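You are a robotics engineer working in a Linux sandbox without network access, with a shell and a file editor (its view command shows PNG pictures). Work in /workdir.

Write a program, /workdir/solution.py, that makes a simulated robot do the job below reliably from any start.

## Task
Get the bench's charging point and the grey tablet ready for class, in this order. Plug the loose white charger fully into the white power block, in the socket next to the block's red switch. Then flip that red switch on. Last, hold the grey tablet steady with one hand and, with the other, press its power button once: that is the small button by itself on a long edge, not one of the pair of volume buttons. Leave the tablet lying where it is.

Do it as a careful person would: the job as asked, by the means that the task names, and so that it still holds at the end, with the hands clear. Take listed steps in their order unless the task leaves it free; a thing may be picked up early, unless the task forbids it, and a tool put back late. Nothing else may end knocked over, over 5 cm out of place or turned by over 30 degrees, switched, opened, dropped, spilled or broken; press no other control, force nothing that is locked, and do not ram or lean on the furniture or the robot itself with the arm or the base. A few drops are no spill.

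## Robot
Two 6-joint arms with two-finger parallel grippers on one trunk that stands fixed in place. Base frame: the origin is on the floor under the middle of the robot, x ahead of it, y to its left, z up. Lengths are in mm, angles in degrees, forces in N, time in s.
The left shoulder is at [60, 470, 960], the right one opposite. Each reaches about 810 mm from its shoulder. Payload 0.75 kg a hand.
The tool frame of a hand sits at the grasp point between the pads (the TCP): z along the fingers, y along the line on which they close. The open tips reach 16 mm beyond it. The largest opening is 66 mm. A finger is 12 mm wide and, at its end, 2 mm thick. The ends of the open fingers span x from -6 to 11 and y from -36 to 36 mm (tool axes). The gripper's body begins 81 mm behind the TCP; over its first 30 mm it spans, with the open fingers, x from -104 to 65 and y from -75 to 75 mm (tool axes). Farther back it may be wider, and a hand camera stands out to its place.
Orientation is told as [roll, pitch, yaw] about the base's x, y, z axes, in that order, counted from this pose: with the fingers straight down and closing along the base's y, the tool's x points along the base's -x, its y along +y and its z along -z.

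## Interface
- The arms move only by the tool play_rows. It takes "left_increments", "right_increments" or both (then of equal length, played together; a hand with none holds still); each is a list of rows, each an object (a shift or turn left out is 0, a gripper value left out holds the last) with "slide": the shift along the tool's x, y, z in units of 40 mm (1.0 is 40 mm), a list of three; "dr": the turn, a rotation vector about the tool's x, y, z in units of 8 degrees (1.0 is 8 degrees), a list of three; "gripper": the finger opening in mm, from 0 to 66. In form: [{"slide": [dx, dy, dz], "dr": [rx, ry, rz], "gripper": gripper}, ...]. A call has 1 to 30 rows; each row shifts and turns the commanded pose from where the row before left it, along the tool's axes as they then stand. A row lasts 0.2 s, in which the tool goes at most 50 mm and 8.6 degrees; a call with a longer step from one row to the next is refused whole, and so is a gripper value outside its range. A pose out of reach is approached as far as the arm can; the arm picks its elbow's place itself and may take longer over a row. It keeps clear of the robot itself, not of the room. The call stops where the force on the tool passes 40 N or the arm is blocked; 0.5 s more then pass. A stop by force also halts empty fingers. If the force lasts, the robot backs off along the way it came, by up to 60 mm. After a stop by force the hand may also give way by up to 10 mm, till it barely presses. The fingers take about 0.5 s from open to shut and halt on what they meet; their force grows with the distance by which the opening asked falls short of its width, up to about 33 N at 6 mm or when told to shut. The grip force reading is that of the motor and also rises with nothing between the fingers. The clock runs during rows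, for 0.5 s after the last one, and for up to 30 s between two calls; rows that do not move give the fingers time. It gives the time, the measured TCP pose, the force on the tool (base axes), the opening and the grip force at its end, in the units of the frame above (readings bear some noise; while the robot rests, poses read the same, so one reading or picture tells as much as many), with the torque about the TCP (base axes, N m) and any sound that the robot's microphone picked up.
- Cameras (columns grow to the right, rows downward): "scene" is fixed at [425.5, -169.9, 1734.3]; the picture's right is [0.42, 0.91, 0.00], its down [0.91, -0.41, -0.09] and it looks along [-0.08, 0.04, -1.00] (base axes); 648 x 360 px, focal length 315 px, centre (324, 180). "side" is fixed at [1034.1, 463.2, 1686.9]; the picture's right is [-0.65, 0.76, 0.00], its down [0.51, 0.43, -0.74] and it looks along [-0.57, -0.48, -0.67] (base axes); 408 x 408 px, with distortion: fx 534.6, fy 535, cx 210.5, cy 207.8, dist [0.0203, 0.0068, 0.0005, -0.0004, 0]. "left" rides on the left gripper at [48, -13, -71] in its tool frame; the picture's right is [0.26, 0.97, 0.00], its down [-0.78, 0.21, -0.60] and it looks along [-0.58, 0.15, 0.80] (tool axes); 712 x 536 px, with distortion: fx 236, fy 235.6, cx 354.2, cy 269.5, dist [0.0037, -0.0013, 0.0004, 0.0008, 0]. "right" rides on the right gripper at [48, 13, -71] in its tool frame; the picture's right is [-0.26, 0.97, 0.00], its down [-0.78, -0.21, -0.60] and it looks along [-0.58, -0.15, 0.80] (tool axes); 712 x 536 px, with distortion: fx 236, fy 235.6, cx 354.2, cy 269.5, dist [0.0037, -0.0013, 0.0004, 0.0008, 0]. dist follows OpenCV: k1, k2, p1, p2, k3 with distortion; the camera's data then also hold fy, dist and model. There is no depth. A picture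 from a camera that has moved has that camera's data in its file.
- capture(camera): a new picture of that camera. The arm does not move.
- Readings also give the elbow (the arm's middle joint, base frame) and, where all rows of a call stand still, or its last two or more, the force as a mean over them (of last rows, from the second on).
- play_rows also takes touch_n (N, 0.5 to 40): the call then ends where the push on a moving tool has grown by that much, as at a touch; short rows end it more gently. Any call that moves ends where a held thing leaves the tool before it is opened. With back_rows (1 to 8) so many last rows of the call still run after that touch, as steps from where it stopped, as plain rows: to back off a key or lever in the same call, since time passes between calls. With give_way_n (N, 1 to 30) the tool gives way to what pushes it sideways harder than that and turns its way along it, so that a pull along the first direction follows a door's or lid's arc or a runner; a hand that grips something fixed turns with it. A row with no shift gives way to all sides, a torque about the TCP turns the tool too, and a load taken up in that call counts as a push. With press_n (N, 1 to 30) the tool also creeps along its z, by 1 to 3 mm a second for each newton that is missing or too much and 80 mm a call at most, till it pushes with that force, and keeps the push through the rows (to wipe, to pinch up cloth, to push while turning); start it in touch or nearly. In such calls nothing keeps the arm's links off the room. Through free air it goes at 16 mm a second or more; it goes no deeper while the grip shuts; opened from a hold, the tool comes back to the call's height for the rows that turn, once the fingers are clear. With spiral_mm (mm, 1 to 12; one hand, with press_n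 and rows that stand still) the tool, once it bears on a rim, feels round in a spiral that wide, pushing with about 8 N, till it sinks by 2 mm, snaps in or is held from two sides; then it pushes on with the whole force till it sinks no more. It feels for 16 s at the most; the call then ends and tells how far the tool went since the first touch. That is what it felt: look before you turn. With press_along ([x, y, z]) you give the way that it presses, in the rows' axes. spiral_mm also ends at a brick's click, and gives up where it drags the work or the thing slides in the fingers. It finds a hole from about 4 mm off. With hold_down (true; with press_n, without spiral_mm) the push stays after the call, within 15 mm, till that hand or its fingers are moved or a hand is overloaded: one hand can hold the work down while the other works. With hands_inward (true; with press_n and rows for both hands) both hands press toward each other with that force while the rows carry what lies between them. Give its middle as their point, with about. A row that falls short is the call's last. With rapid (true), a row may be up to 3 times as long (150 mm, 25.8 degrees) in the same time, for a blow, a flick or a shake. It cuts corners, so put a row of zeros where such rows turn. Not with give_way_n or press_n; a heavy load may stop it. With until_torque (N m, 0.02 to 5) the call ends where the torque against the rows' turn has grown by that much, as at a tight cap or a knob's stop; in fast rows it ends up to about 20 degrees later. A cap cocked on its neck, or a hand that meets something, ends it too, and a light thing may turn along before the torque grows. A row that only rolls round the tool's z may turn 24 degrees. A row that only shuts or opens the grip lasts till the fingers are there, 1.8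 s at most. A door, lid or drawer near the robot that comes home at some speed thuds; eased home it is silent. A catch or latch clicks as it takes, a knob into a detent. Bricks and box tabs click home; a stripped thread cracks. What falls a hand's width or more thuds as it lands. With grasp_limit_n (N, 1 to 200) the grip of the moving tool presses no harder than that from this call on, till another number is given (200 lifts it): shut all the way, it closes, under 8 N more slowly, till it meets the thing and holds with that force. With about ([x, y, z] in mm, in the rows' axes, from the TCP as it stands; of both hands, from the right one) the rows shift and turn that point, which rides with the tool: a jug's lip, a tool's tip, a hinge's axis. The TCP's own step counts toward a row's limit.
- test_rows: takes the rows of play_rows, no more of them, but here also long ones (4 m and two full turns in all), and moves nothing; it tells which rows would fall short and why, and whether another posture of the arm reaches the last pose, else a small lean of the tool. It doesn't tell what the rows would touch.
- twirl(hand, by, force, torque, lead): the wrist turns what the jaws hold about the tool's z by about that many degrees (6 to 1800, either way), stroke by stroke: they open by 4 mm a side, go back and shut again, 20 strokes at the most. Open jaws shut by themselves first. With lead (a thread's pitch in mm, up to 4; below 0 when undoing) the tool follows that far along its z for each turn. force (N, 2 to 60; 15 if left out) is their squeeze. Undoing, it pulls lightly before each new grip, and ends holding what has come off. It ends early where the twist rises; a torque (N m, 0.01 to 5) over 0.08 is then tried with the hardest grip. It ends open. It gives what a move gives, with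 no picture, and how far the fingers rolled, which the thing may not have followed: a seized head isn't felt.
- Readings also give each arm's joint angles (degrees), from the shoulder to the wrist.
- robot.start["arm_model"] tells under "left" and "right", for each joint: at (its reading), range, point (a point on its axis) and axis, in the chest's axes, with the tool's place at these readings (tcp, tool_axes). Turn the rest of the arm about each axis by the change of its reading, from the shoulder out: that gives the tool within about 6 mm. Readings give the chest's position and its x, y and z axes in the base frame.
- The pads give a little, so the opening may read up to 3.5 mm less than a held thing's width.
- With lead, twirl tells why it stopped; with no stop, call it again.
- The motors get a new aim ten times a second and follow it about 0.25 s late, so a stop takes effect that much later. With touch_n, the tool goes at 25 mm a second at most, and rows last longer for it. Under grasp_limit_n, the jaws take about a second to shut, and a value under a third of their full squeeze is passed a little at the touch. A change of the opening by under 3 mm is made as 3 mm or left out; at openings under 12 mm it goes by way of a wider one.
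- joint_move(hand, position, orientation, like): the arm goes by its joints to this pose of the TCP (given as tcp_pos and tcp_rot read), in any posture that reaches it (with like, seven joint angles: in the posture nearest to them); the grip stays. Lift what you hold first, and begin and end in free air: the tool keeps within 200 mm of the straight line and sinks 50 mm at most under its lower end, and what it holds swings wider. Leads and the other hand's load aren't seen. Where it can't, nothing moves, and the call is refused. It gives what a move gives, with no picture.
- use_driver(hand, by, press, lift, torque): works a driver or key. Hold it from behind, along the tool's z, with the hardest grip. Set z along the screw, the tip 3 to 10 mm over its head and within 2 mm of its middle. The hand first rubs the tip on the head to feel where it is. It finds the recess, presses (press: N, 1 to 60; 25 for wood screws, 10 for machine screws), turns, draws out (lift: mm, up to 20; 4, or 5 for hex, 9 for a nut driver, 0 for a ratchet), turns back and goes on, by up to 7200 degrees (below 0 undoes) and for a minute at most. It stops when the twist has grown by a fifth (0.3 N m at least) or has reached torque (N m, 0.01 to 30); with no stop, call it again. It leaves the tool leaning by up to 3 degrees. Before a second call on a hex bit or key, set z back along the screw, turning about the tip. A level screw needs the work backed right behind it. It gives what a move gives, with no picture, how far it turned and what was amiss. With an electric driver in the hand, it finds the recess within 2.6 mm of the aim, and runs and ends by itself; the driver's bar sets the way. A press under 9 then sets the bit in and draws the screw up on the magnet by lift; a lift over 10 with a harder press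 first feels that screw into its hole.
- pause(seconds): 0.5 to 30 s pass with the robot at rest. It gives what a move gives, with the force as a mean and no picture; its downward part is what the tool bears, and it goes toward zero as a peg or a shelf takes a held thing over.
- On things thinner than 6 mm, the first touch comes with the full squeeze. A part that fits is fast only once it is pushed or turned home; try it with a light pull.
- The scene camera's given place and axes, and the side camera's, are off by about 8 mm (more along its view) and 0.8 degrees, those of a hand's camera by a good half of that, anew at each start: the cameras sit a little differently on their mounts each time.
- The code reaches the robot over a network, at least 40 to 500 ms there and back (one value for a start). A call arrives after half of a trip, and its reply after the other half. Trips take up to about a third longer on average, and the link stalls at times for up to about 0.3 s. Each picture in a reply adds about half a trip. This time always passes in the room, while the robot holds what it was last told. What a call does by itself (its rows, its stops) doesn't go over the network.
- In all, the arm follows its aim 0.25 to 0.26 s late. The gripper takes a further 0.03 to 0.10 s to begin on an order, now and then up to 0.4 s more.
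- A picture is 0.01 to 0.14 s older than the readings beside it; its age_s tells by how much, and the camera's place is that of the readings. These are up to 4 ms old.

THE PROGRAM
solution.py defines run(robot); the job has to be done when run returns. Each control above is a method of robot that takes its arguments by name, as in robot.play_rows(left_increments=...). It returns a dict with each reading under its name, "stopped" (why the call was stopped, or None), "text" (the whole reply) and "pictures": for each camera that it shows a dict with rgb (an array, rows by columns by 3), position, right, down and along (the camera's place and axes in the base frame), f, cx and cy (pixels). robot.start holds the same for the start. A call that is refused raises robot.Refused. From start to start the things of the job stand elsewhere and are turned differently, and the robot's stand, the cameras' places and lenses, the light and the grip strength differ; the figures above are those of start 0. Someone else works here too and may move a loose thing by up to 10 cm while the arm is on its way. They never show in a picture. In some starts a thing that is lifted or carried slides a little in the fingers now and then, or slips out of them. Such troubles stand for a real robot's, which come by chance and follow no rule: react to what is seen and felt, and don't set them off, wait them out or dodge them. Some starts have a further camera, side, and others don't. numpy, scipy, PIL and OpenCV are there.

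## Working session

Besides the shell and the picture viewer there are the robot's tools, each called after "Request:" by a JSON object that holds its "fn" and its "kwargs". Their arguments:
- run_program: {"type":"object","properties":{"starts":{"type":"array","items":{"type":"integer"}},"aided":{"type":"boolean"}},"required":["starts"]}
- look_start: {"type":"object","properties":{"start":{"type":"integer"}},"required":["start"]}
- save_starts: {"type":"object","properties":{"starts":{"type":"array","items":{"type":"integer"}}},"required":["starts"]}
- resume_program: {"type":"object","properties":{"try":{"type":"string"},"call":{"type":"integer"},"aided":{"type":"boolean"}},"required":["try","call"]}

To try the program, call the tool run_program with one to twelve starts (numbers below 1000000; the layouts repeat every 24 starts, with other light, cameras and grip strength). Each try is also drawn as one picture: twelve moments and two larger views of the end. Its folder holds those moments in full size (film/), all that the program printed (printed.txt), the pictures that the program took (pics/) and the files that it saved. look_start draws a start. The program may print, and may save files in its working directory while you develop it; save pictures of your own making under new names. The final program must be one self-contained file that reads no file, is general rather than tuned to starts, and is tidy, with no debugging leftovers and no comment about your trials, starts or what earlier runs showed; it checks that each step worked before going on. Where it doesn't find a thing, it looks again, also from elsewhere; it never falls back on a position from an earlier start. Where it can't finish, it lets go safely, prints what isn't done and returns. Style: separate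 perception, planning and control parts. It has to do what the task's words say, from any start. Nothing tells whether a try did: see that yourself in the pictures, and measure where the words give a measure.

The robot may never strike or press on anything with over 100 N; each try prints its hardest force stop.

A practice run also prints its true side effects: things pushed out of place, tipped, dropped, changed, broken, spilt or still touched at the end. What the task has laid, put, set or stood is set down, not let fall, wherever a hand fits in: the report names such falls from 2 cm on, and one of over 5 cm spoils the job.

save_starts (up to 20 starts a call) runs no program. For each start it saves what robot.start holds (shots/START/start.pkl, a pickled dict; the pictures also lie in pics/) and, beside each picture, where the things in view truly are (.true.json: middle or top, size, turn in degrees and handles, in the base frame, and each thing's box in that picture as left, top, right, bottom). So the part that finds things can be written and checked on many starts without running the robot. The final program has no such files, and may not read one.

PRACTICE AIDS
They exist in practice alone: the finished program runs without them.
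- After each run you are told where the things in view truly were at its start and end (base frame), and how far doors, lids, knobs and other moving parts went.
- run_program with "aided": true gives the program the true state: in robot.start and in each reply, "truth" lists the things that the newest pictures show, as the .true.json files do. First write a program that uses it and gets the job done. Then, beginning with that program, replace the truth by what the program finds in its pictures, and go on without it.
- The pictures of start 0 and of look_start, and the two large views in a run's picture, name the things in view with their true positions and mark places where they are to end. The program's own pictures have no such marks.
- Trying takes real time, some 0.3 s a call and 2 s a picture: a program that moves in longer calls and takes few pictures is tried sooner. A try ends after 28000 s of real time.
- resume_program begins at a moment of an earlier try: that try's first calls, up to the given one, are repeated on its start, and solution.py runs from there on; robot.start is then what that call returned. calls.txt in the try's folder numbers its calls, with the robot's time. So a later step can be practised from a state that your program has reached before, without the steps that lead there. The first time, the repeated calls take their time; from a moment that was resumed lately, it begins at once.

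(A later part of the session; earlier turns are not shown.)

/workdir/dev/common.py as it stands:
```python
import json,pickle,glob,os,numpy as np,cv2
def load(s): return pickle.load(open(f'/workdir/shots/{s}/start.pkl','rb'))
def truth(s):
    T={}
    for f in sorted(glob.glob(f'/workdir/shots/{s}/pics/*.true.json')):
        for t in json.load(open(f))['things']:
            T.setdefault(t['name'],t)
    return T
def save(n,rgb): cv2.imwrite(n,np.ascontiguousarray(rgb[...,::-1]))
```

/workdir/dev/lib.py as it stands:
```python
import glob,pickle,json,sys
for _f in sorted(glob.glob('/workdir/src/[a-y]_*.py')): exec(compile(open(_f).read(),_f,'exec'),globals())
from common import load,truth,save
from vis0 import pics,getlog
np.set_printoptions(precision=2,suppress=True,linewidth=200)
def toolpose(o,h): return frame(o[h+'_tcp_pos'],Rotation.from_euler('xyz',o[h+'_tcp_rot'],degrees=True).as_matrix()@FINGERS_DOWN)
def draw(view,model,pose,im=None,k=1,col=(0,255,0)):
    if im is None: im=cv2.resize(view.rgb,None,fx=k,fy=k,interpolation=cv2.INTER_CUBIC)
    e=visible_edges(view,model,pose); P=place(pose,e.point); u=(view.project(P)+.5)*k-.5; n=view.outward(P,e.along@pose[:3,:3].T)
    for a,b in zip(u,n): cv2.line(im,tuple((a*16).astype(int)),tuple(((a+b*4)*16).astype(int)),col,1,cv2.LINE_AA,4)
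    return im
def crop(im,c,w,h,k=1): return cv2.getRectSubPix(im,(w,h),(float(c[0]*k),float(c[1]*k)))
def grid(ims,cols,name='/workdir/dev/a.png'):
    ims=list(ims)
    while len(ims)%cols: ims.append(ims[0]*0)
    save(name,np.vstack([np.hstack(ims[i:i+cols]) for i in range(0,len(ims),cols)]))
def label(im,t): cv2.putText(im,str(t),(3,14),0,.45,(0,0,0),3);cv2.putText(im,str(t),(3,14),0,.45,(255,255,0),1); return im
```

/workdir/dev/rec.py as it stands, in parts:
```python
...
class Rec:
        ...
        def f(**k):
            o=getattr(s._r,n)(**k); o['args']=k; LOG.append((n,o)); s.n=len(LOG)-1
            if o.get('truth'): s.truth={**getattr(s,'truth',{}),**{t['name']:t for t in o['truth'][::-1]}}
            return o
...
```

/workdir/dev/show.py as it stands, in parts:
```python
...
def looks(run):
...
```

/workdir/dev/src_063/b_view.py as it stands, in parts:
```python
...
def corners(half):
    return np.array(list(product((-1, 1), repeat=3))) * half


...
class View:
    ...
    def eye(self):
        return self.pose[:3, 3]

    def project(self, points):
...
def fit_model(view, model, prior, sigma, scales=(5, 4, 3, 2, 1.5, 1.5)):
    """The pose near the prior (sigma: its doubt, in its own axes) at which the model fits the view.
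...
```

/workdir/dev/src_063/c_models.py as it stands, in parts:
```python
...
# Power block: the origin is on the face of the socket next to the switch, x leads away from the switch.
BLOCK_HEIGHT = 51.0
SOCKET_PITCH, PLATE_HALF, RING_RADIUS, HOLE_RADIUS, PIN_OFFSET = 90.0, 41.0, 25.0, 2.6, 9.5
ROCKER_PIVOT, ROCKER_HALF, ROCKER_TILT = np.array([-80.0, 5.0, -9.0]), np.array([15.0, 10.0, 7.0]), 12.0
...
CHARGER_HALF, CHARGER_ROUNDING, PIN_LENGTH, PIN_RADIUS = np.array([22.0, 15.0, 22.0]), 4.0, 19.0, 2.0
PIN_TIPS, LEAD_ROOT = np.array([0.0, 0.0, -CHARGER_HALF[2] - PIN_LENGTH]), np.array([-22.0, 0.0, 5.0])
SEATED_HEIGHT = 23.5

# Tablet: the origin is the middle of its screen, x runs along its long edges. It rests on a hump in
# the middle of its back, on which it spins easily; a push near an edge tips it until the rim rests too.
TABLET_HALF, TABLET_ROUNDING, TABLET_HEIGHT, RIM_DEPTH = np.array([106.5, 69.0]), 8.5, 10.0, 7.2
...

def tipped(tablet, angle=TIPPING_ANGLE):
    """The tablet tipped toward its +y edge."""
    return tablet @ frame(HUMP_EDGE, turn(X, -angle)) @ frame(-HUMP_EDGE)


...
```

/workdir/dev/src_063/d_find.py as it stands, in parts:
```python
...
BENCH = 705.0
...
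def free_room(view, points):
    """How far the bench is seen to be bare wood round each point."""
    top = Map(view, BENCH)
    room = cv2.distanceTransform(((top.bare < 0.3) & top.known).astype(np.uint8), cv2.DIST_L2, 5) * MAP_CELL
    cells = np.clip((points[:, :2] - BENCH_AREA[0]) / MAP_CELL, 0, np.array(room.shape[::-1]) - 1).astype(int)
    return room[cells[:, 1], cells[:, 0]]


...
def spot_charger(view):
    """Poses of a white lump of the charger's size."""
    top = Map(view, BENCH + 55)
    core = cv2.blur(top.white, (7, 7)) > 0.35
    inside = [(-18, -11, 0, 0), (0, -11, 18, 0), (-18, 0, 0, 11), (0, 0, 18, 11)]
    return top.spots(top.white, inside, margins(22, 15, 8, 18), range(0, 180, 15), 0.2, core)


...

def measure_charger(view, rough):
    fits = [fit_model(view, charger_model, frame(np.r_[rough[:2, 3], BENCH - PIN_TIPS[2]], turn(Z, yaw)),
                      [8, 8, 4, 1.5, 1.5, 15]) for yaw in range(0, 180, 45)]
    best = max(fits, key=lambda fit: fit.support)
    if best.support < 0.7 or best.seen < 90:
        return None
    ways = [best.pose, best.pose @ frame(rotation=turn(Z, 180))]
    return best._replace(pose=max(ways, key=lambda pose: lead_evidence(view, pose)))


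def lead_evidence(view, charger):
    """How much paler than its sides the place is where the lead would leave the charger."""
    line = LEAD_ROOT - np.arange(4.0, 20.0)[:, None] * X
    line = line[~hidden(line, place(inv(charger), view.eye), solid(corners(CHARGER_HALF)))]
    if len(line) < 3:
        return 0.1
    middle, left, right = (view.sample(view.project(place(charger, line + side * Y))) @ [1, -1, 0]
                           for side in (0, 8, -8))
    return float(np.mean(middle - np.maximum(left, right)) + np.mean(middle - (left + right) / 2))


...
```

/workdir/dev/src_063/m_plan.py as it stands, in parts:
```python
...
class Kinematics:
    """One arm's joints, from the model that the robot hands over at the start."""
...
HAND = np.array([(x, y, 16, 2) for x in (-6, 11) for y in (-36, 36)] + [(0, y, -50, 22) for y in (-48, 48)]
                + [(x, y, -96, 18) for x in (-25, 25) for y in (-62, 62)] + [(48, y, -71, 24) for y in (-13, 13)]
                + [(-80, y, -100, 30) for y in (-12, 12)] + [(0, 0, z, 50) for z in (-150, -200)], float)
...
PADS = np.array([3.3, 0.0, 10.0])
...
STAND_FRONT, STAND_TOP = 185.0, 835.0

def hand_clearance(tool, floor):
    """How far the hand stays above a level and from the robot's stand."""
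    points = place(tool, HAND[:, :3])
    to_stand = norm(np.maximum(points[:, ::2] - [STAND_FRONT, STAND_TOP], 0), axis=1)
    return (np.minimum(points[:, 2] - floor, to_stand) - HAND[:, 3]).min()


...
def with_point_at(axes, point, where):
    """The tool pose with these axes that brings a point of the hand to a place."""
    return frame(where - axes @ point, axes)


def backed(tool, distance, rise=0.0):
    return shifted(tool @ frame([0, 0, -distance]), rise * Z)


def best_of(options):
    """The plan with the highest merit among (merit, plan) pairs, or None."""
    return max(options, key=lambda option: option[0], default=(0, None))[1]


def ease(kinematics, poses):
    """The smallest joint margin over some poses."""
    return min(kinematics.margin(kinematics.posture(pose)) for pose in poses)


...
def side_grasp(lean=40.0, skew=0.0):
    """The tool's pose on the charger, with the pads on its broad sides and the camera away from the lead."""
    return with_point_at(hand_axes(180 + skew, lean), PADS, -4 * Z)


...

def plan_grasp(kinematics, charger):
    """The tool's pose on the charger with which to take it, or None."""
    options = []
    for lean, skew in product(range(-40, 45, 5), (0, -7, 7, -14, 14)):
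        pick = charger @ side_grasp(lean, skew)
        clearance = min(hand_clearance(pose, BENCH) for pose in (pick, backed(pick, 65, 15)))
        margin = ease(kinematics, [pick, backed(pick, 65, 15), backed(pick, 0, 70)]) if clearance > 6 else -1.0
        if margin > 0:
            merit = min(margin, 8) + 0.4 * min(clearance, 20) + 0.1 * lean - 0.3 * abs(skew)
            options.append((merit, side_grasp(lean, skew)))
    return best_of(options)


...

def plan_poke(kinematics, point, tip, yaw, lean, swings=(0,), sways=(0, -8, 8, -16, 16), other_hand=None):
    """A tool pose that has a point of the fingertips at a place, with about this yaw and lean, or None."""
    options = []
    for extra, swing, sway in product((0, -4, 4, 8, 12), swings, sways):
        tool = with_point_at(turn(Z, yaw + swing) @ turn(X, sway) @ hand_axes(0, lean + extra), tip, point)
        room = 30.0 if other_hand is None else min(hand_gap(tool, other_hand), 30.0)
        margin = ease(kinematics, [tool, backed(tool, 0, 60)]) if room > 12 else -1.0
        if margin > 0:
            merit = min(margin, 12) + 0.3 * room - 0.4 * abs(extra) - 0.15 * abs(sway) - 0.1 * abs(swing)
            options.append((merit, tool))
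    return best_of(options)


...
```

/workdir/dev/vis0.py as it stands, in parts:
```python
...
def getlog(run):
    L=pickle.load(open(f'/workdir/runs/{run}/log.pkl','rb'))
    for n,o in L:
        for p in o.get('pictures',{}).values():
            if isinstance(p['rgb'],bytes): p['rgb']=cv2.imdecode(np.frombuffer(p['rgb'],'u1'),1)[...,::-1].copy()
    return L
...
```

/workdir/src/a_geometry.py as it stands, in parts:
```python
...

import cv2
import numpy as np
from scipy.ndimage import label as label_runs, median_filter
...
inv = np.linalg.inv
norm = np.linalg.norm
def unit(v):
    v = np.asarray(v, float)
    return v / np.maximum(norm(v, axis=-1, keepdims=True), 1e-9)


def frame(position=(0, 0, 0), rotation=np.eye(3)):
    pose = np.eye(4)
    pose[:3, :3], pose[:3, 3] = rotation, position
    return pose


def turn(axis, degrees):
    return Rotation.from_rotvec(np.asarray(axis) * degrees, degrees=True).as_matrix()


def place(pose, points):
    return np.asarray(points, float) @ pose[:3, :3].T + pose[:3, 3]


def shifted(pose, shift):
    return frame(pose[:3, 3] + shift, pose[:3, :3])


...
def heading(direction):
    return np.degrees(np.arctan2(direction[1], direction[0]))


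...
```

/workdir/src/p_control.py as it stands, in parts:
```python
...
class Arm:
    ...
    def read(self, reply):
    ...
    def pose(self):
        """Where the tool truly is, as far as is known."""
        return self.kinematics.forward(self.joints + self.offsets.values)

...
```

View /workdir/runs/063_start129/film.png

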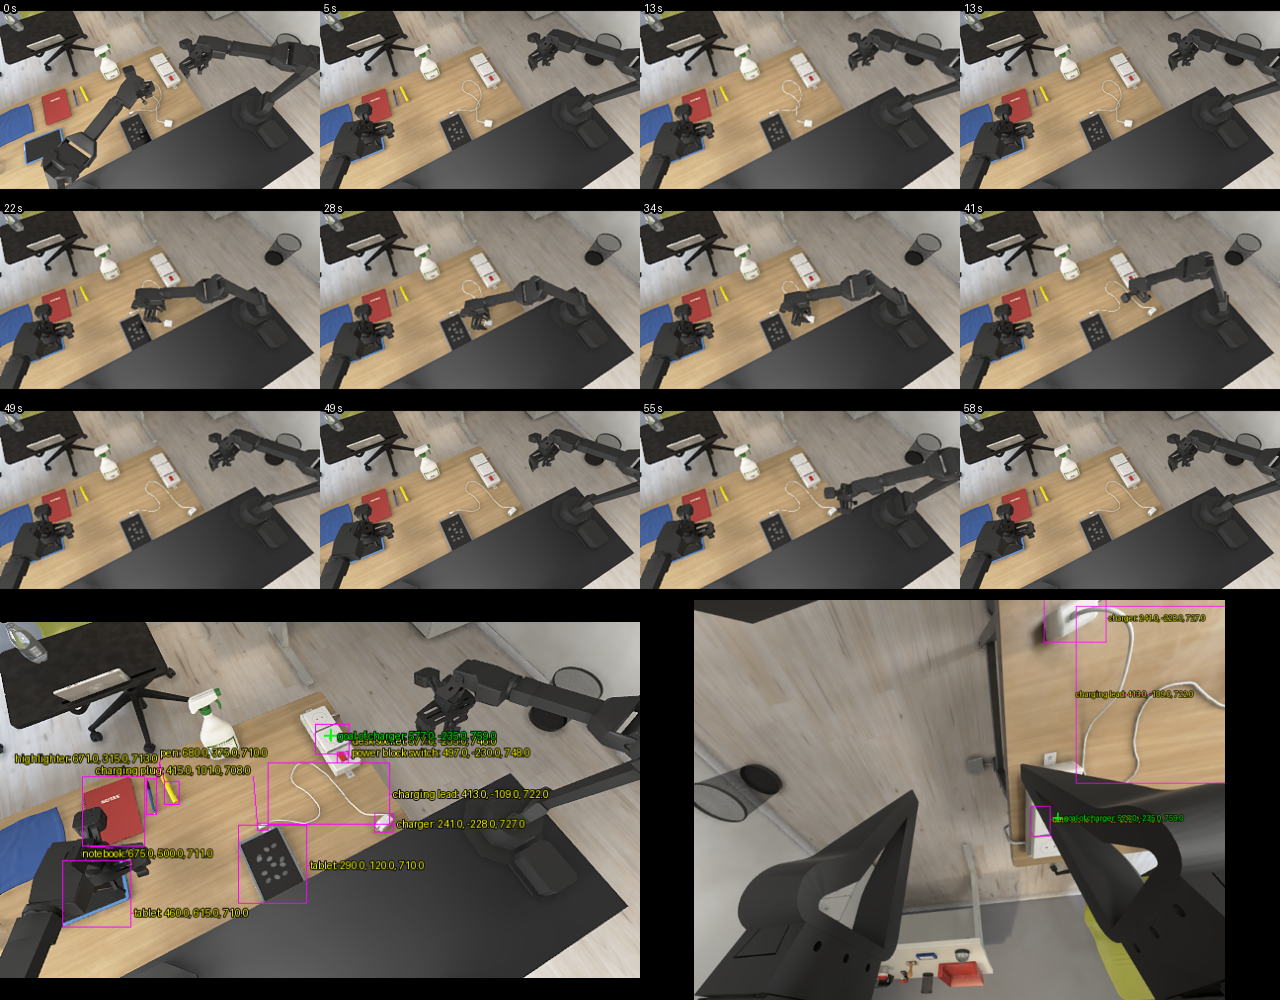

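```bash
cd /workdir/dev; cat > t51.py <<'E'
from lib import *
for run in sys.argv[1:]:
    L=pickle.load(open(glob.glob('/workdir/runs/'+run+'*')[0]+'/log.pkl','rb')); k=-1; show=0
    for n,o in L:
        if n=='tag': continue
        k+=1
        if 'right_width' in o and 19<k<33:
            print(k,n,o['clock'],o['right_tcp_pos'],o['right_width'],o['right_gripper_force'],len(o.get('args',{}).get('right_increments',[])),o['stopped'],o.get('heard'))
E
python3 t51.py 063_start129 063_start119 | cut -c1-230; python3 show.py 063_start129 | tail -3;  python3 show.py 063_start129 5 6 7
```

```text
21 play_rows 30.2 [242.6, -62.6, 747.2] 29.3 32.1 2 None None
22 play_rows 31.6 [241.2, -64.2, 769.1] 29.3 32.8 4 None None
24 play_rows 33.9 [240.2, -65.5, 828.7] 29.3 32.8 3 None None
25 play_rows 36.0 [296.0, -155.5, 832.7] 0.0 23.6 8 stopped in row 5 (right hand): the held thing left the tool; the commanded pose is now the measured one None
26 play_rows 37.6 [347.2, -234.9, 831.8] 0.0 23.6 5 None None
27 play_rows 38.8 [346.5, -240.3, 780.0] 0.0 24.0 3 None None
29 play_rows 40.8 [346.4, -241.0, 778.8] 66.1 0.2 2 None None
30 play_rows 42.2 [345.5, -241.0, 833.1] 66.1 0.2 4 None None
31 play_rows 44.5 [238.3, -74.0, 864.7] 66.1 0.2 8 None None
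21 play_rows 36.1 [305.1, -49.8, 763.9] 66.0 0.1 4 None None
22 play_rows 37.2 [305.9, -46.9, 773.1] 66.0 0.2 2 None None
24 play_rows 38.8 [309.8, -57.0, 756.0] 66.0 0.0 2 None None
25 play_rows 39.6 [309.9, -58.6, 753.1] 66.0 0.1 1 None None
27 play_rows 41.4 [310.2, -59.1, 752.6] 29.2 22.7 2 None None
28 play_rows 42.9 [308.8, -60.0, 777.1] 29.2 22.8 4 None None
30 play_rows 45.6 [307.8, -62.2, 837.4] 0.0 16.3 3 stopped in row 3 (right hand): the held thing left the tool; the commanded pose is now the measured one None
31 play_rows 46.5 [308.4, -59.7, 837.1] 0.0 16.2 1 None None
32 play_rows 53.2 [387.4, -161.0, 838.8] 0.0 16.3 30 None None
6 right 0.0 []
7 right 66.1 [('char', 0.14), ('char', 0.11), ('char', 0.1), ('char', 0.11)]
8 right 66.1 [('char', 0.48), ('char', 0.84), ('char', 0.94), ('char', 0.93)]
```

```bash
cd /workdir; python3 - <<'E'
def rep(a,b):
    global s
    assert s.count(a)==1,(a,s.count(a)); s=s.replace(a,b)
p='src/c_models.py'; s=open(p).read()
rep('''SEATED_HEIGHT = 23.5
''','''SEATED_HEIGHT = 23.5
# The ways in which it can rest: on its pins, on its narrow side, on either broad side, and on its top.
STANDING, ON_NARROW, ON_BROAD, ON_OTHER_BROAD, ON_TOP = np.eye(3), turn(Y, 90), turn(X, 90), turn(X, -90), turn(X, 180)
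''')
rep('''def tipped(''','''def underside(charger):
    """The height of the charger's lowest point."""
    return place(charger, [*corners(CHARGER_HALF), PIN_TIPS])[:, 2].min()


def resting(way, spot, yaw):
    """The charger's pose when it rests on a spot in one of its ways."""
    charger = frame(rotation=turn(Z, yaw) @ way)
    return shifted(charger, spot - underside(charger) * Z)


def tipped(''')
open(p,'w').write(s)
p='src/d_find.py'; s=open(p).read()
rep('''def measure_charger(view, rough):
    fits = [fit_model(view, charger_model, frame(np.r_[rough[:2, 3], BENCH - PIN_TIPS[2]], turn(Z, yaw)),
                      [8, 8, 4, 1.5, 1.5, 15]) for yaw in range(0, 180, 45)]
    best = max(fits, key=lambda fit: fit.support)
''','''def measure_charger(view, rough, ways=(STANDING,), floor=BENCH):
    fits = []
    for way in ways:
        vertical = np.abs(way[2])
        doubt = np.r_[8 - 4 * vertical, 1.5 + 13.5 * vertical]
        for yaw in range(0, 180 if vertical[2] > 0.5 else 360, 45):
            fits.append(fit_model(view, charger_model, resting(way, np.r_[rough[:2, 3], floor], yaw), doubt))
    best = max(fits, key=lambda fit: (fit.support - 0.5) * fit.seen)
''')
rep('''    ways = [best.pose, best.pose @ frame(rotation=turn(Z, 180))]
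    return best._replace(pose=max(ways, key''','''    twins = [best.pose, best.pose @ frame(rotation=turn(Z, 180))]
    return best._replace(pose=max(twins, key''')
open(p,'w').write(s)
E
cd dev; cat > t52.py <<'E'
from show import *
import time
l=looks('063_start129')[8]; v=l['view']; print(spot_charger(v))
r=spot_charger(v)[0]; ims=[]
for name,w in (('stand',STANDING),('narrow',ON_NARROW),('broad',ON_BROAD),('top',ON_TOP)):
    t=time.time(); f=measure_charger(v,r,(w,)); print(name,time.time()-t,f and (f.support,f.seen,f.pose[:3,3],underside(f.pose),f.pose[2,:3]))
    im=draw(v,charger_model,f.pose,k=3) if f else cv2.resize(v.rgb,None,fx=3,fy=3,interpolation=cv2.INTER_CUBIC)
    ims.append(label(crop(im,v.project(r[:3,3]),400,400,3),name))
grid(ims,4)
E
python3 t52.py
```

```text
[array([[   0.26,   -0.97,    0.  ,  237.5 ],
       [   0.97,    0.26,    0.  , -237.5 ],
       [   0.  ,    0.  ,    1.  ,  760.  ],
       [   0.  ,    0.  ,    0.  ,    1.  ]]), array([[   0.87,   -0.5 ,    0.  ,  492.5 ],
       [   0.5 ,    0.87,    0.  , -275.  ],
       [   0.  ,    0.  ,    1.  ,  760.  ],
       [   0.  ,    0.  ,    0.  ,    1.  ]]), array([[  -0.5 ,   -0.87,    0.  ,  430.  ],
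       [   0.87,   -0.5 ,    0.  , -260.  ],
       [   0.  ,    0.  ,    1.  ,  760.  ],
       [   0.  ,    0.  ,    0.  ,    1.  ]]), array([[  0.5 ,  -0.87,   0.  , 367.5 ],
       [  0.87,   0.5 ,   0.  ,  12.5 ],
       [  0.  ,   0.  ,   1.  , 760.  ],
       [  0.  ,   0.  ,   0.  ,   1.  ]]), array([[   1.,    0.,    0.,  415.],
       [   0.,    1.,    0., -330.],
       [   0.,    0.,    1.,  760.],
       [   0.,    0.,    0.,    1.]])]
stand 0.9753098487854004 (0.9416666666666667, 120, array([ 243.04, -241.  ,  734.24]), np.float64(693.362356805888), array([0.01, 0.08, 1.  ]))
narrow 2.510087490081787 (0.9298810051062566, 163, array([ 245.34, -239.71,  727.58]), np.float64(704.1512531831702), array([-1.  ,  0.04,  0.04]))
broad 2.5055720806121826 None
top 1.2810852527618408 None
```

View /workdir/dev/a.png

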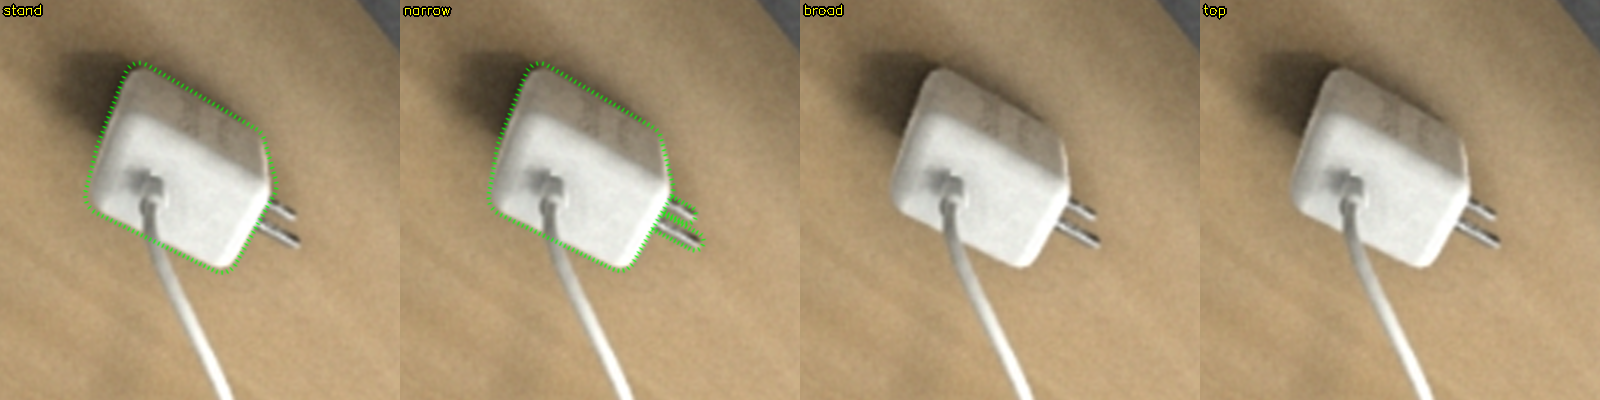

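```bash
cd /workdir; python3 - <<'E'
def rep(a,b):
    global s
    assert s.count(a)==1,(a,s.count(a)); s=s.replace(a,b)
p='src/c_models.py'; s=open(p).read()
rep('''BLOCK_HEIGHT = 51.0
''','''BLOCK_HEIGHT, BLOCK_MIDDLE, BLOCK_HALF = 51.0, np.array([10.0, 0.0, -25.0]), np.array([130.0, 48.0, 25.0])
''')
rep('''def underside(''','''def block_distance(block, points):
    return norm(np.maximum(np.abs(place(inv(block), points) - BLOCK_MIDDLE) - BLOCK_HALF, 0), axis=-1)


def underside(''')
open(p,'w').write(s)

p='src/d_find.py'; s=open(p).read()
i,j=s.index("def measure_charger"),s.index("def lead_evidence")
s=s[:i]+'''def measure_charger(view, rough, ways=(STANDING,), floor=BENCH, spread=8.0):
    """Try the ways of resting; the right one explains the most edges and has the charger on the floor."""
    fits = []
    for way in ways:
        vertical = np.abs(way[2])
        doubt = np.r_[spread + (4 - spread) * vertical, 1.5 + 13.5 * vertical]
        for yaw in range(0, 180 if vertical[2] > 0.5 else 360, 45):
            fits.append(fit_model(view, charger_model, resting(way, np.r_[rough[:2, 3], floor], yaw), doubt))
    best = max(fits, key=lambda fit: (fit.support - 0.5) * fit.seen - 0.1 * (underside(fit.pose) - floor) ** 2)
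    if best.support < 0.7 or best.seen < 90:
        return None
    twins = [best.pose, best.pose @ frame(rotation=turn(Z, 180))]
    return best._replace(pose=max(twins, key=lambda pose: lead_evidence(view, pose)))


'''+s[j:]
open(p,'w').write(s)

p='src/m_plan.py'; s=open(p).read()
rep('''def hand_clearance(tool, floor):
    """How far the hand stays above a level and from the robot's stand."""
    points = place(tool, HAND[:, :3])
    to_stand = norm(np.maximum(points[:, ::2] - [STAND_FRONT, STAND_TOP], 0), axis=1)
    return (np.minimum(points[:, 2] - floor, to_stand) - HAND[:, 3]).min()
''','''def hand_clearance(tool, floor, block=None):
    """How far the hand stays above a level, from the robot's stand and from the block."""
    points = place(tool, HAND[:, :3])
    to_stand = norm(np.maximum(points[:, ::2] - [STAND_FRONT, STAND_TOP], 0), axis=1)
    to_block = to_stand if block is None else block_distance(block, points)
    return (np.min([points[:, 2] - floor, to_stand, to_block], 0) - HAND[:, 3]).min()
''')
i,j=s.index("def plan_grasp"),s.index("def plan_poke")
s=s[:i]+'''def rate_grasp(kinematics, block, tool):
    """How easily the hand gets to a pose and away again; below 0 where it cannot."""
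    clearance = min(hand_clearance(pose, BENCH, block) for pose in (tool, backed(tool, 65, 15)))
    margin = ease(kinematics, [tool, backed(tool, 65, 15), backed(tool, 0, 70)]) if clearance > 6 else -1.0
    return min(margin, 8) + 0.4 * min(clearance, 20) if margin > 0 else -1.0


def plan_grasp(kinematics, block, charger):
    """The tool's pose on the standing charger with which to take it, or None."""
    options = []
    for lean, skew in product(range(-40, 45, 5), (0, -7, 7, -14, 14)):
        merit = rate_grasp(kinematics, block, charger @ side_grasp(lean, skew))
        if merit > 0:
            options.append((merit + 0.1 * lean - 0.3 * abs(skew), side_grasp(lean, skew)))
    return best_of(options)


def grasps_from_above(charger):
    """Tool poses on the charger however it lies, each with its skew; on the narrow sides they miss the lead."""
    up = charger[2, :3]
    for across, lean, skew in product((Y, -Y, X, -X), range(-45, 46, 15), (0, -12, 12)):
        if abs(across @ up) < 0.5:
            along = turn(across, lean) @ unit(across * (across @ up) - up)
            spot = np.array([0, -7 * along[1], -9]) if across[0] else -4 * Z
            if across[1] or along[2] > -0.78:
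                axes = turn(up, skew) @ np.column_stack([np.cross(across, along), across, along])
                yield with_point_at(axes, PADS, spot), abs(skew)


def free_spots(overview, block):
    """Places on the bench beyond the block's end, each with a merit for the room round it."""
    points = place(block, list(product((-230, -260, -290), (-15, 10, 35, 60), [0]))) * [1, 1, 0] + BENCH * Z
    return list(zip(0.3 * np.minimum(free_room(overview, points), 70), points))


def plan_rest(kinematics, spots, yaw, tool):
    """A pose in which the held charger can stand while the hand shifts its grasp, or None."""
    options = []
    for merit, spot in spots:
        rest = resting(STANDING, spot, yaw)
        margin = ease(kinematics, [rest @ tool, backed(rest @ tool, 0, 70), rest @ side_grasp()])
        if margin > 0:
            options.append((min(margin, 12) + merit, rest))
    return best_of(options)


def plan_righting(kinematics, block, charger, spot, lead_yaw):
    """A grasp on a charger that lies badly and a better pose in which to put it down, or None.

    It is stood up where one grasp can do that. Else it is laid with its pins away from the arm, from where one can.
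    """
    grasps = [(rate_grasp(kinematics, block, charger @ grasp) - 0.3 * skew, grasp)
              for grasp, skew in grasps_from_above(charger)]
    outward = unit((spot - kinematics.shoulder) * [1, 1, 0])
    for ways in ([STANDING], [ON_NARROW, ON_BROAD, ON_OTHER_BROAD]):
        options = []
        for (taking, grasp), way, swing in product(grasps, ways, range(0, 360, 30)):
            rest = resting(way, spot, lead_yaw + swing)
            putting = rate_grasp(kinematics, block, rest @ grasp) if taking > 0 > (rest @ grasp)[2, 2] + 0.6 else -1.0
            if putting > 0:
                wish = 3 * np.cos(np.radians(swing)) if way is STANDING else -10 * rest[:3, 2] @ outward
                options.append((taking + putting + wish, (grasp, rest)))
        if options:
            return best_of(options)
    return None


'''+s[j:]
open(p,'w').write(s)
E
cd dev; cat > t53.py <<'E'
from lib import *
import time
L=getlog('063_start129'); st=L[0][1]; kin=Kinematics(st,'right')
rng=np.random.default_rng(int(sys.argv[1])); names=['stand','narrow','broad','obroad','top']; W=[STANDING,ON_NARROW,ON_BROAD,ON_OTHER_BROAD,ON_TOP]
def nm(c): return names[int(np.argmax([w[2]@c[2,:3] for w in W]))]
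for k in range(int(sys.argv[2])):
    sx,sy=[(627,-285),(577,-235),(627,-235),(627,-185),(577,-285)][rng.integers(5)]; block=frame([sx,sy,756.])
    p=np.array([rng.uniform(235,600),rng.uniform(-300,60),705.]) if k%4 else np.array([sx+rng.uniform(-90,100),sy+rng.uniform(-25,25),756.])
    if k==0: p=np.array([245.,-240,705])
    if p[2]<710 and block_distance(block,p+20*Z)<30: continue
    c=resting(W[rng.integers(5)],p,rng.uniform(0,360)); out=[]; t=time.time()
    if k==0: c=resting(ON_NARROW,p,-168+180*int(sys.argv[1]))
    c0=c; spot=place(block,[-230,35,-51])
    for step in range(4):
        if c[2,2]>.9 and plan_grasp(kin,block,c) is not None: out.append('OK'); break
        r=plan_righting(kin,block,c,spot,90.)
        if r is None: out.append('FAIL'); break
        c=r[1]; out.append(nm(c)+'%d'%heading(c[:3,0] if abs(c[2,0])<.5 else c[:3,1]))
    print(nm(c0),p.round(),(p-block[:3,3]).round()[:2],round(heading(-c0[:3,2])),out,round(time.time()-t,1),flush=True)
E
(python3 t53.py 0 24 > /tmp/o0 &  python3 t53.py 1 24 > /tmp/o1; wait); cat /tmp/o0 /tmp/o1
```

```text
narrow [ 245. -240.  705.] [-332.   45.] 12 ['narrow-59', 'narrow-59', 'narrow-59', 'narrow-59'] 4.4
top [568. -82. 705.] [-59. 203.] -7 ['broad0', 'stand89', 'OK'] 2.6
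broad [576.  -6. 705.] [-51. 179.] 91 ['FAIL'] 1.1
top [247. -37. 705.] [-330.  198.] 153 ['broad0', 'stand150', 'OK'] 1.2
top [ 640. -295.  756.] [ 13. -10.] -118 ['obroad180', 'stand30', 'OK'] 2.2
stand [280. -59. 705.] [-347.  176.] -180 ['OK'] 0.3
obroad [375.  59. 705.] [-202.  294.] -97 ['obroad119', 'obroad119', 'obroad119', 'obroad119'] 4.7
obroad [472. -52. 705.] [-105.  183.] 50 ['stand30', 'OK'] 0.9
stand [ 624. -284.  756.] [47.  1.] -180 ['OK'] 1.2
broad [560.  36. 705.] [-67. 271.] -141 ['broad0', 'stand89', 'OK'] 2.1
broad [352. -86. 705.] [-275.   99.] -148 ['broad-59', 'stand89', 'OK'] 2.1
narrow [ 605. -256.  756.] [ 28. -21.] 103 ['stand89', 'OK'] 1.0
stand [322.  16. 705.] [-255.  301.] -180 ['OK'] 0.6
top [ 290. -138.  705.] [-337.  147.] 173 ['broad0', 'stand89', 'OK'] 1.4
top [ 254. -154.  705.] [-373.   31.] 123 ['broad30', 'stand89', 'OK'] 1.3
top [ 647. -295.  756.] [ 20. -10.] 162 ['obroad180', 'stand30', 'OK'] 2.5
stand [465.  34. 705.] [-162.  219.] -180 ['stand89', 'OK'] 3.9
top [ 417. -147.  705.] [-210.   88.] -47 ['broad0', 'stand89', 'OK'] 1.6
top [ 667. -237.  756.] [90. -2.] 3 ['broad0', 'stand150', 'OK'] 2.5
broad [428. -17. 705.] [-199.  218.] -121 ['broad-30', 'stand89', 'OK'] 2.2
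obroad [495.  36. 705.] [-82. 271.] -49 ['FAIL'] 1.1
obroad [574.  48. 705.] [-53. 333.] -85 ['FAIL'] 1.1
narrow [ 245. -240.  705.] [-382.   -5.] -168 ['stand89', 'OK'] 0.8
narrow [390.  -2. 705.] [-187.  233.] -33 ['stand89', 'OK'] 0.7
broad [245. -29. 705.] [-382.  156.] -76 ['broad30', 'stand89', 'OK'] 1.1
narrow [ 523. -191.  705.] [-54.  94.] -17 ['narrow-30', 'stand89', 'OK'] 1.6
stand [ 564. -300.  756.] [-13. -15.] -180 ['OK'] 0.3
obroad [ 337. -125.  705.] [-290.  160.] -97 ['stand30', 'OK'] 0.6
top [ 500. -105.  705.] [-127.   80.] -170 ['FAIL'] 0.5
broad [ 559. -279.  756.] [-68.   6.] -49 ['stand89', 'OK'] 0.9
obroad [ 570. -286.  705.] [ -57. -101.] 75 ['stand30', 'OK'] 1.1
obroad [258. -69. 705.] [-369.  166.] 123 ['stand30', 'OK'] 0.9
broad [330.   2. 705.] [-247.  287.] -86 ['broad-59', 'broad-59', 'broad-59', 'broad-59'] 4.5
broad [ 680. -253.  756.] [ 53. -18.] -24 ['stand89', 'OK'] 1.4
top [ 305. -271.  705.] [-322.  -36.] 38 ['obroad180', 'stand30', 'OK'] 1.3
top [ 539. -310.  756.] [-38. -25.] -11 ['broad-30', 'stand30', 'OK'] 1.3
narrow [468. -10. 705.] [-159.  225.] 167 ['narrow-59', 'stand89', 'OK'] 2.1
stand [411.  22. 705.] [-166.  307.] -180 ['OK'] 1.4
broad [ 542. -226.  756.] [-85.   9.] 61 ['stand89', 'OK'] 1.1
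top [558. -62. 705.] [-19. 223.] 178 ['obroad150', 'stand30', 'OK'] 2.3
obroad [312.  -1. 705.] [-315.  184.] -67 ['obroad119', 'stand30', 'OK'] 2.8
top [ 295. -165.  705.] [-332.   20.] -156 ['broad30', 'stand89', 'OK'] 1.6
```

```bash
cd /workdir; python3 - <<'E'
def rep(a,b):
    global s
    assert s.count(a)==1,(a,s.count(a)); s=s.replace(a,b)
p='src/m_plan.py'; s=open(p).read()
i,j=s.index("def plan_righting"),s.index("def plan_poke")
s=s[:i]+'''def transfers(kinematics, block, charger, rests):
    """The (grasp, rest) pairs, best first, that bring the charger to some resting poses, given with their merits."""
    grasps = [(rate_grasp(kinematics, block, charger @ grasp) - 0.3 * skew, grasp)
              for grasp, skew in grasps_from_above(charger)]
    options = []
    for wish, rest in rests:
        rated = [(taking, rate_grasp(kinematics, block, rest @ grasp), grasp) for taking, grasp in grasps
                 if taking > 0 and (rest @ grasp)[2, 2] < -0.6]
        options += sorted(((taking + putting + wish, grasp, rest) for taking, putting, grasp in rated if putting > 0),
                          key=itemgetter(0))[-1:]
    return [(grasp, rest) for _, grasp, rest in sorted(options, key=itemgetter(0), reverse=True)]


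def plan_righting(kinematics, block, charger, spots, lead_yaw):
    """A grasp on a charger that lies badly and a better pose in which to put it down, or None.

    It is stood up where one grasp can do that, else laid so that the next one can, else just brought near.
    """
    spot = best_of((merit + 0.05 * norm(spot - kinematics.shoulder), spot) for merit, spot in spots)
    standing, lying, any_way = ([(3 * np.cos(np.radians(swing)), resting(way, spot, lead_yaw + swing))
                                 for way, swing in product(ways, range(0, 360, 30))]
                                for ways in ([STANDING], [ON_NARROW, ON_BROAD, ON_OTHER_BROAD], WAYS_OF_RESTING))
    return (next(iter(transfers(kinematics, block, charger, standing)), None)
            or next((pair for pair in transfers(kinematics, block, charger, lying)
                     if transfers(kinematics, block, pair[1], standing)), None)
            or next(iter(transfers(kinematics, block, charger, any_way)), None))


'''+s[j:]
rep("key=lambda option: option[0]","key=itemgetter(0)")
open(p,'w').write(s)
p='src/a_geometry.py'; s=open(p).read()
rep("\nimport cv2","from operator import itemgetter\n\nimport cv2")
open(p,'w').write(s)
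p='src/c_models.py'; s=open(p).read()
rep('''STANDING, ON_NARROW, ON_BROAD, ON_OTHER_BROAD, ON_TOP = np.eye(3), turn(Y, 90), turn(X, 90), turn(X, -90), turn(X, 180)
''','''WAYS_OF_RESTING = np.eye(3), turn(Y, 90), turn(X, 90), turn(X, -90), turn(X, 180)
STANDING, ON_NARROW, ON_BROAD, ON_OTHER_BROAD, ON_TOP = WAYS_OF_RESTING
''')
open(p,'w').write(s)
E
cd dev; sed -i 's/spot=place(block,\[-230,35,-51\])/spot=[(0,q) for q in place(block,list(product((-230,-260,-290),(-15,10,35,60),[-51])))]/' t53.py;  (python3 t53.py 0 24 > /tmp/o0 &  python3 t53.py 1 24 > /tmp/o1; wait); cat /tmp/o0 /tmp/o1 | grep -E "FAIL|', '.*', '"
```

```text
narrow [ 245. -240.  705.] [-332.   45.] 12 ['narrow180', 'stand89', 'OK'] 1.9
top [568. -82. 705.] [-59. 203.] -7 ['broad89', 'stand150', 'OK'] 4.0
broad [576.  -6. 705.] [-51. 179.] 91 ['FAIL'] 2.8
top [247. -37. 705.] [-330.  198.] 153 ['broad150', 'stand150', 'OK'] 1.4
top [ 640. -295.  756.] [ 13. -10.] -118 ['obroad30', 'stand30', 'OK'] 4.4
obroad [375.  59. 705.] [-202.  294.] -97 ['obroad60', 'stand180', 'OK'] 2.8
broad [560.  36. 705.] [-67. 271.] -141 ['broad89', 'stand150', 'OK'] 2.9
broad [352. -86. 705.] [-275.   99.] -148 ['broad60', 'stand150', 'OK'] 2.9
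top [ 290. -138.  705.] [-337.  147.] 173 ['broad89', 'stand150', 'OK'] 1.7
top [ 254. -154.  705.] [-373.   31.] 123 ['broad60', 'stand150', 'OK'] 1.9
top [ 647. -295.  756.] [ 20. -10.] 162 ['narrow180', 'stand89', 'OK'] 4.6
top [ 417. -147.  705.] [-210.   88.] -47 ['broad89', 'stand150', 'OK'] 1.9
top [ 667. -237.  756.] [90. -2.] 3 ['broad150', 'stand150', 'OK'] 4.6
broad [428. -17. 705.] [-199.  218.] -121 ['broad89', 'stand150', 'OK'] 2.8
obroad [495.  36. 705.] [-82. 271.] -49 ['FAIL'] 2.9
obroad [574.  48. 705.] [-53. 333.] -85 ['FAIL'] 2.9
broad [245. -29. 705.] [-382.  156.] -76 ['broad60', 'stand150', 'OK'] 1.3
narrow [ 523. -191.  705.] [-54.  94.] -17 ['narrow180', 'stand89', 'OK'] 2.1
top [ 500. -105.  705.] [-127.   80.] -170 ['top89', 'narrow-150', 'stand89', 'OK'] 5.1
broad [330.   2. 705.] [-247.  287.] -86 ['broad89', 'stand150', 'OK'] 2.8
top [ 305. -271.  705.] [-322.  -36.] 38 ['obroad30', 'stand30', 'OK'] 2.2
top [ 539. -310.  756.] [-38. -25.] -11 ['broad150', 'stand30', 'OK'] 2.3
narrow [468. -10. 705.] [-159.  225.] 167 ['narrow180', 'stand89', 'OK'] 3.3
top [558. -62. 705.] [-19. 223.] 178 ['obroad30', 'stand119', 'OK'] 4.3
obroad [312.  -1. 705.] [-315.  184.] -67 ['obroad89', 'stand30', 'OK'] 4.4
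top [ 295. -165.  705.] [-332.   20.] -156 ['broad60', 'stand150', 'OK'] 2.4
```

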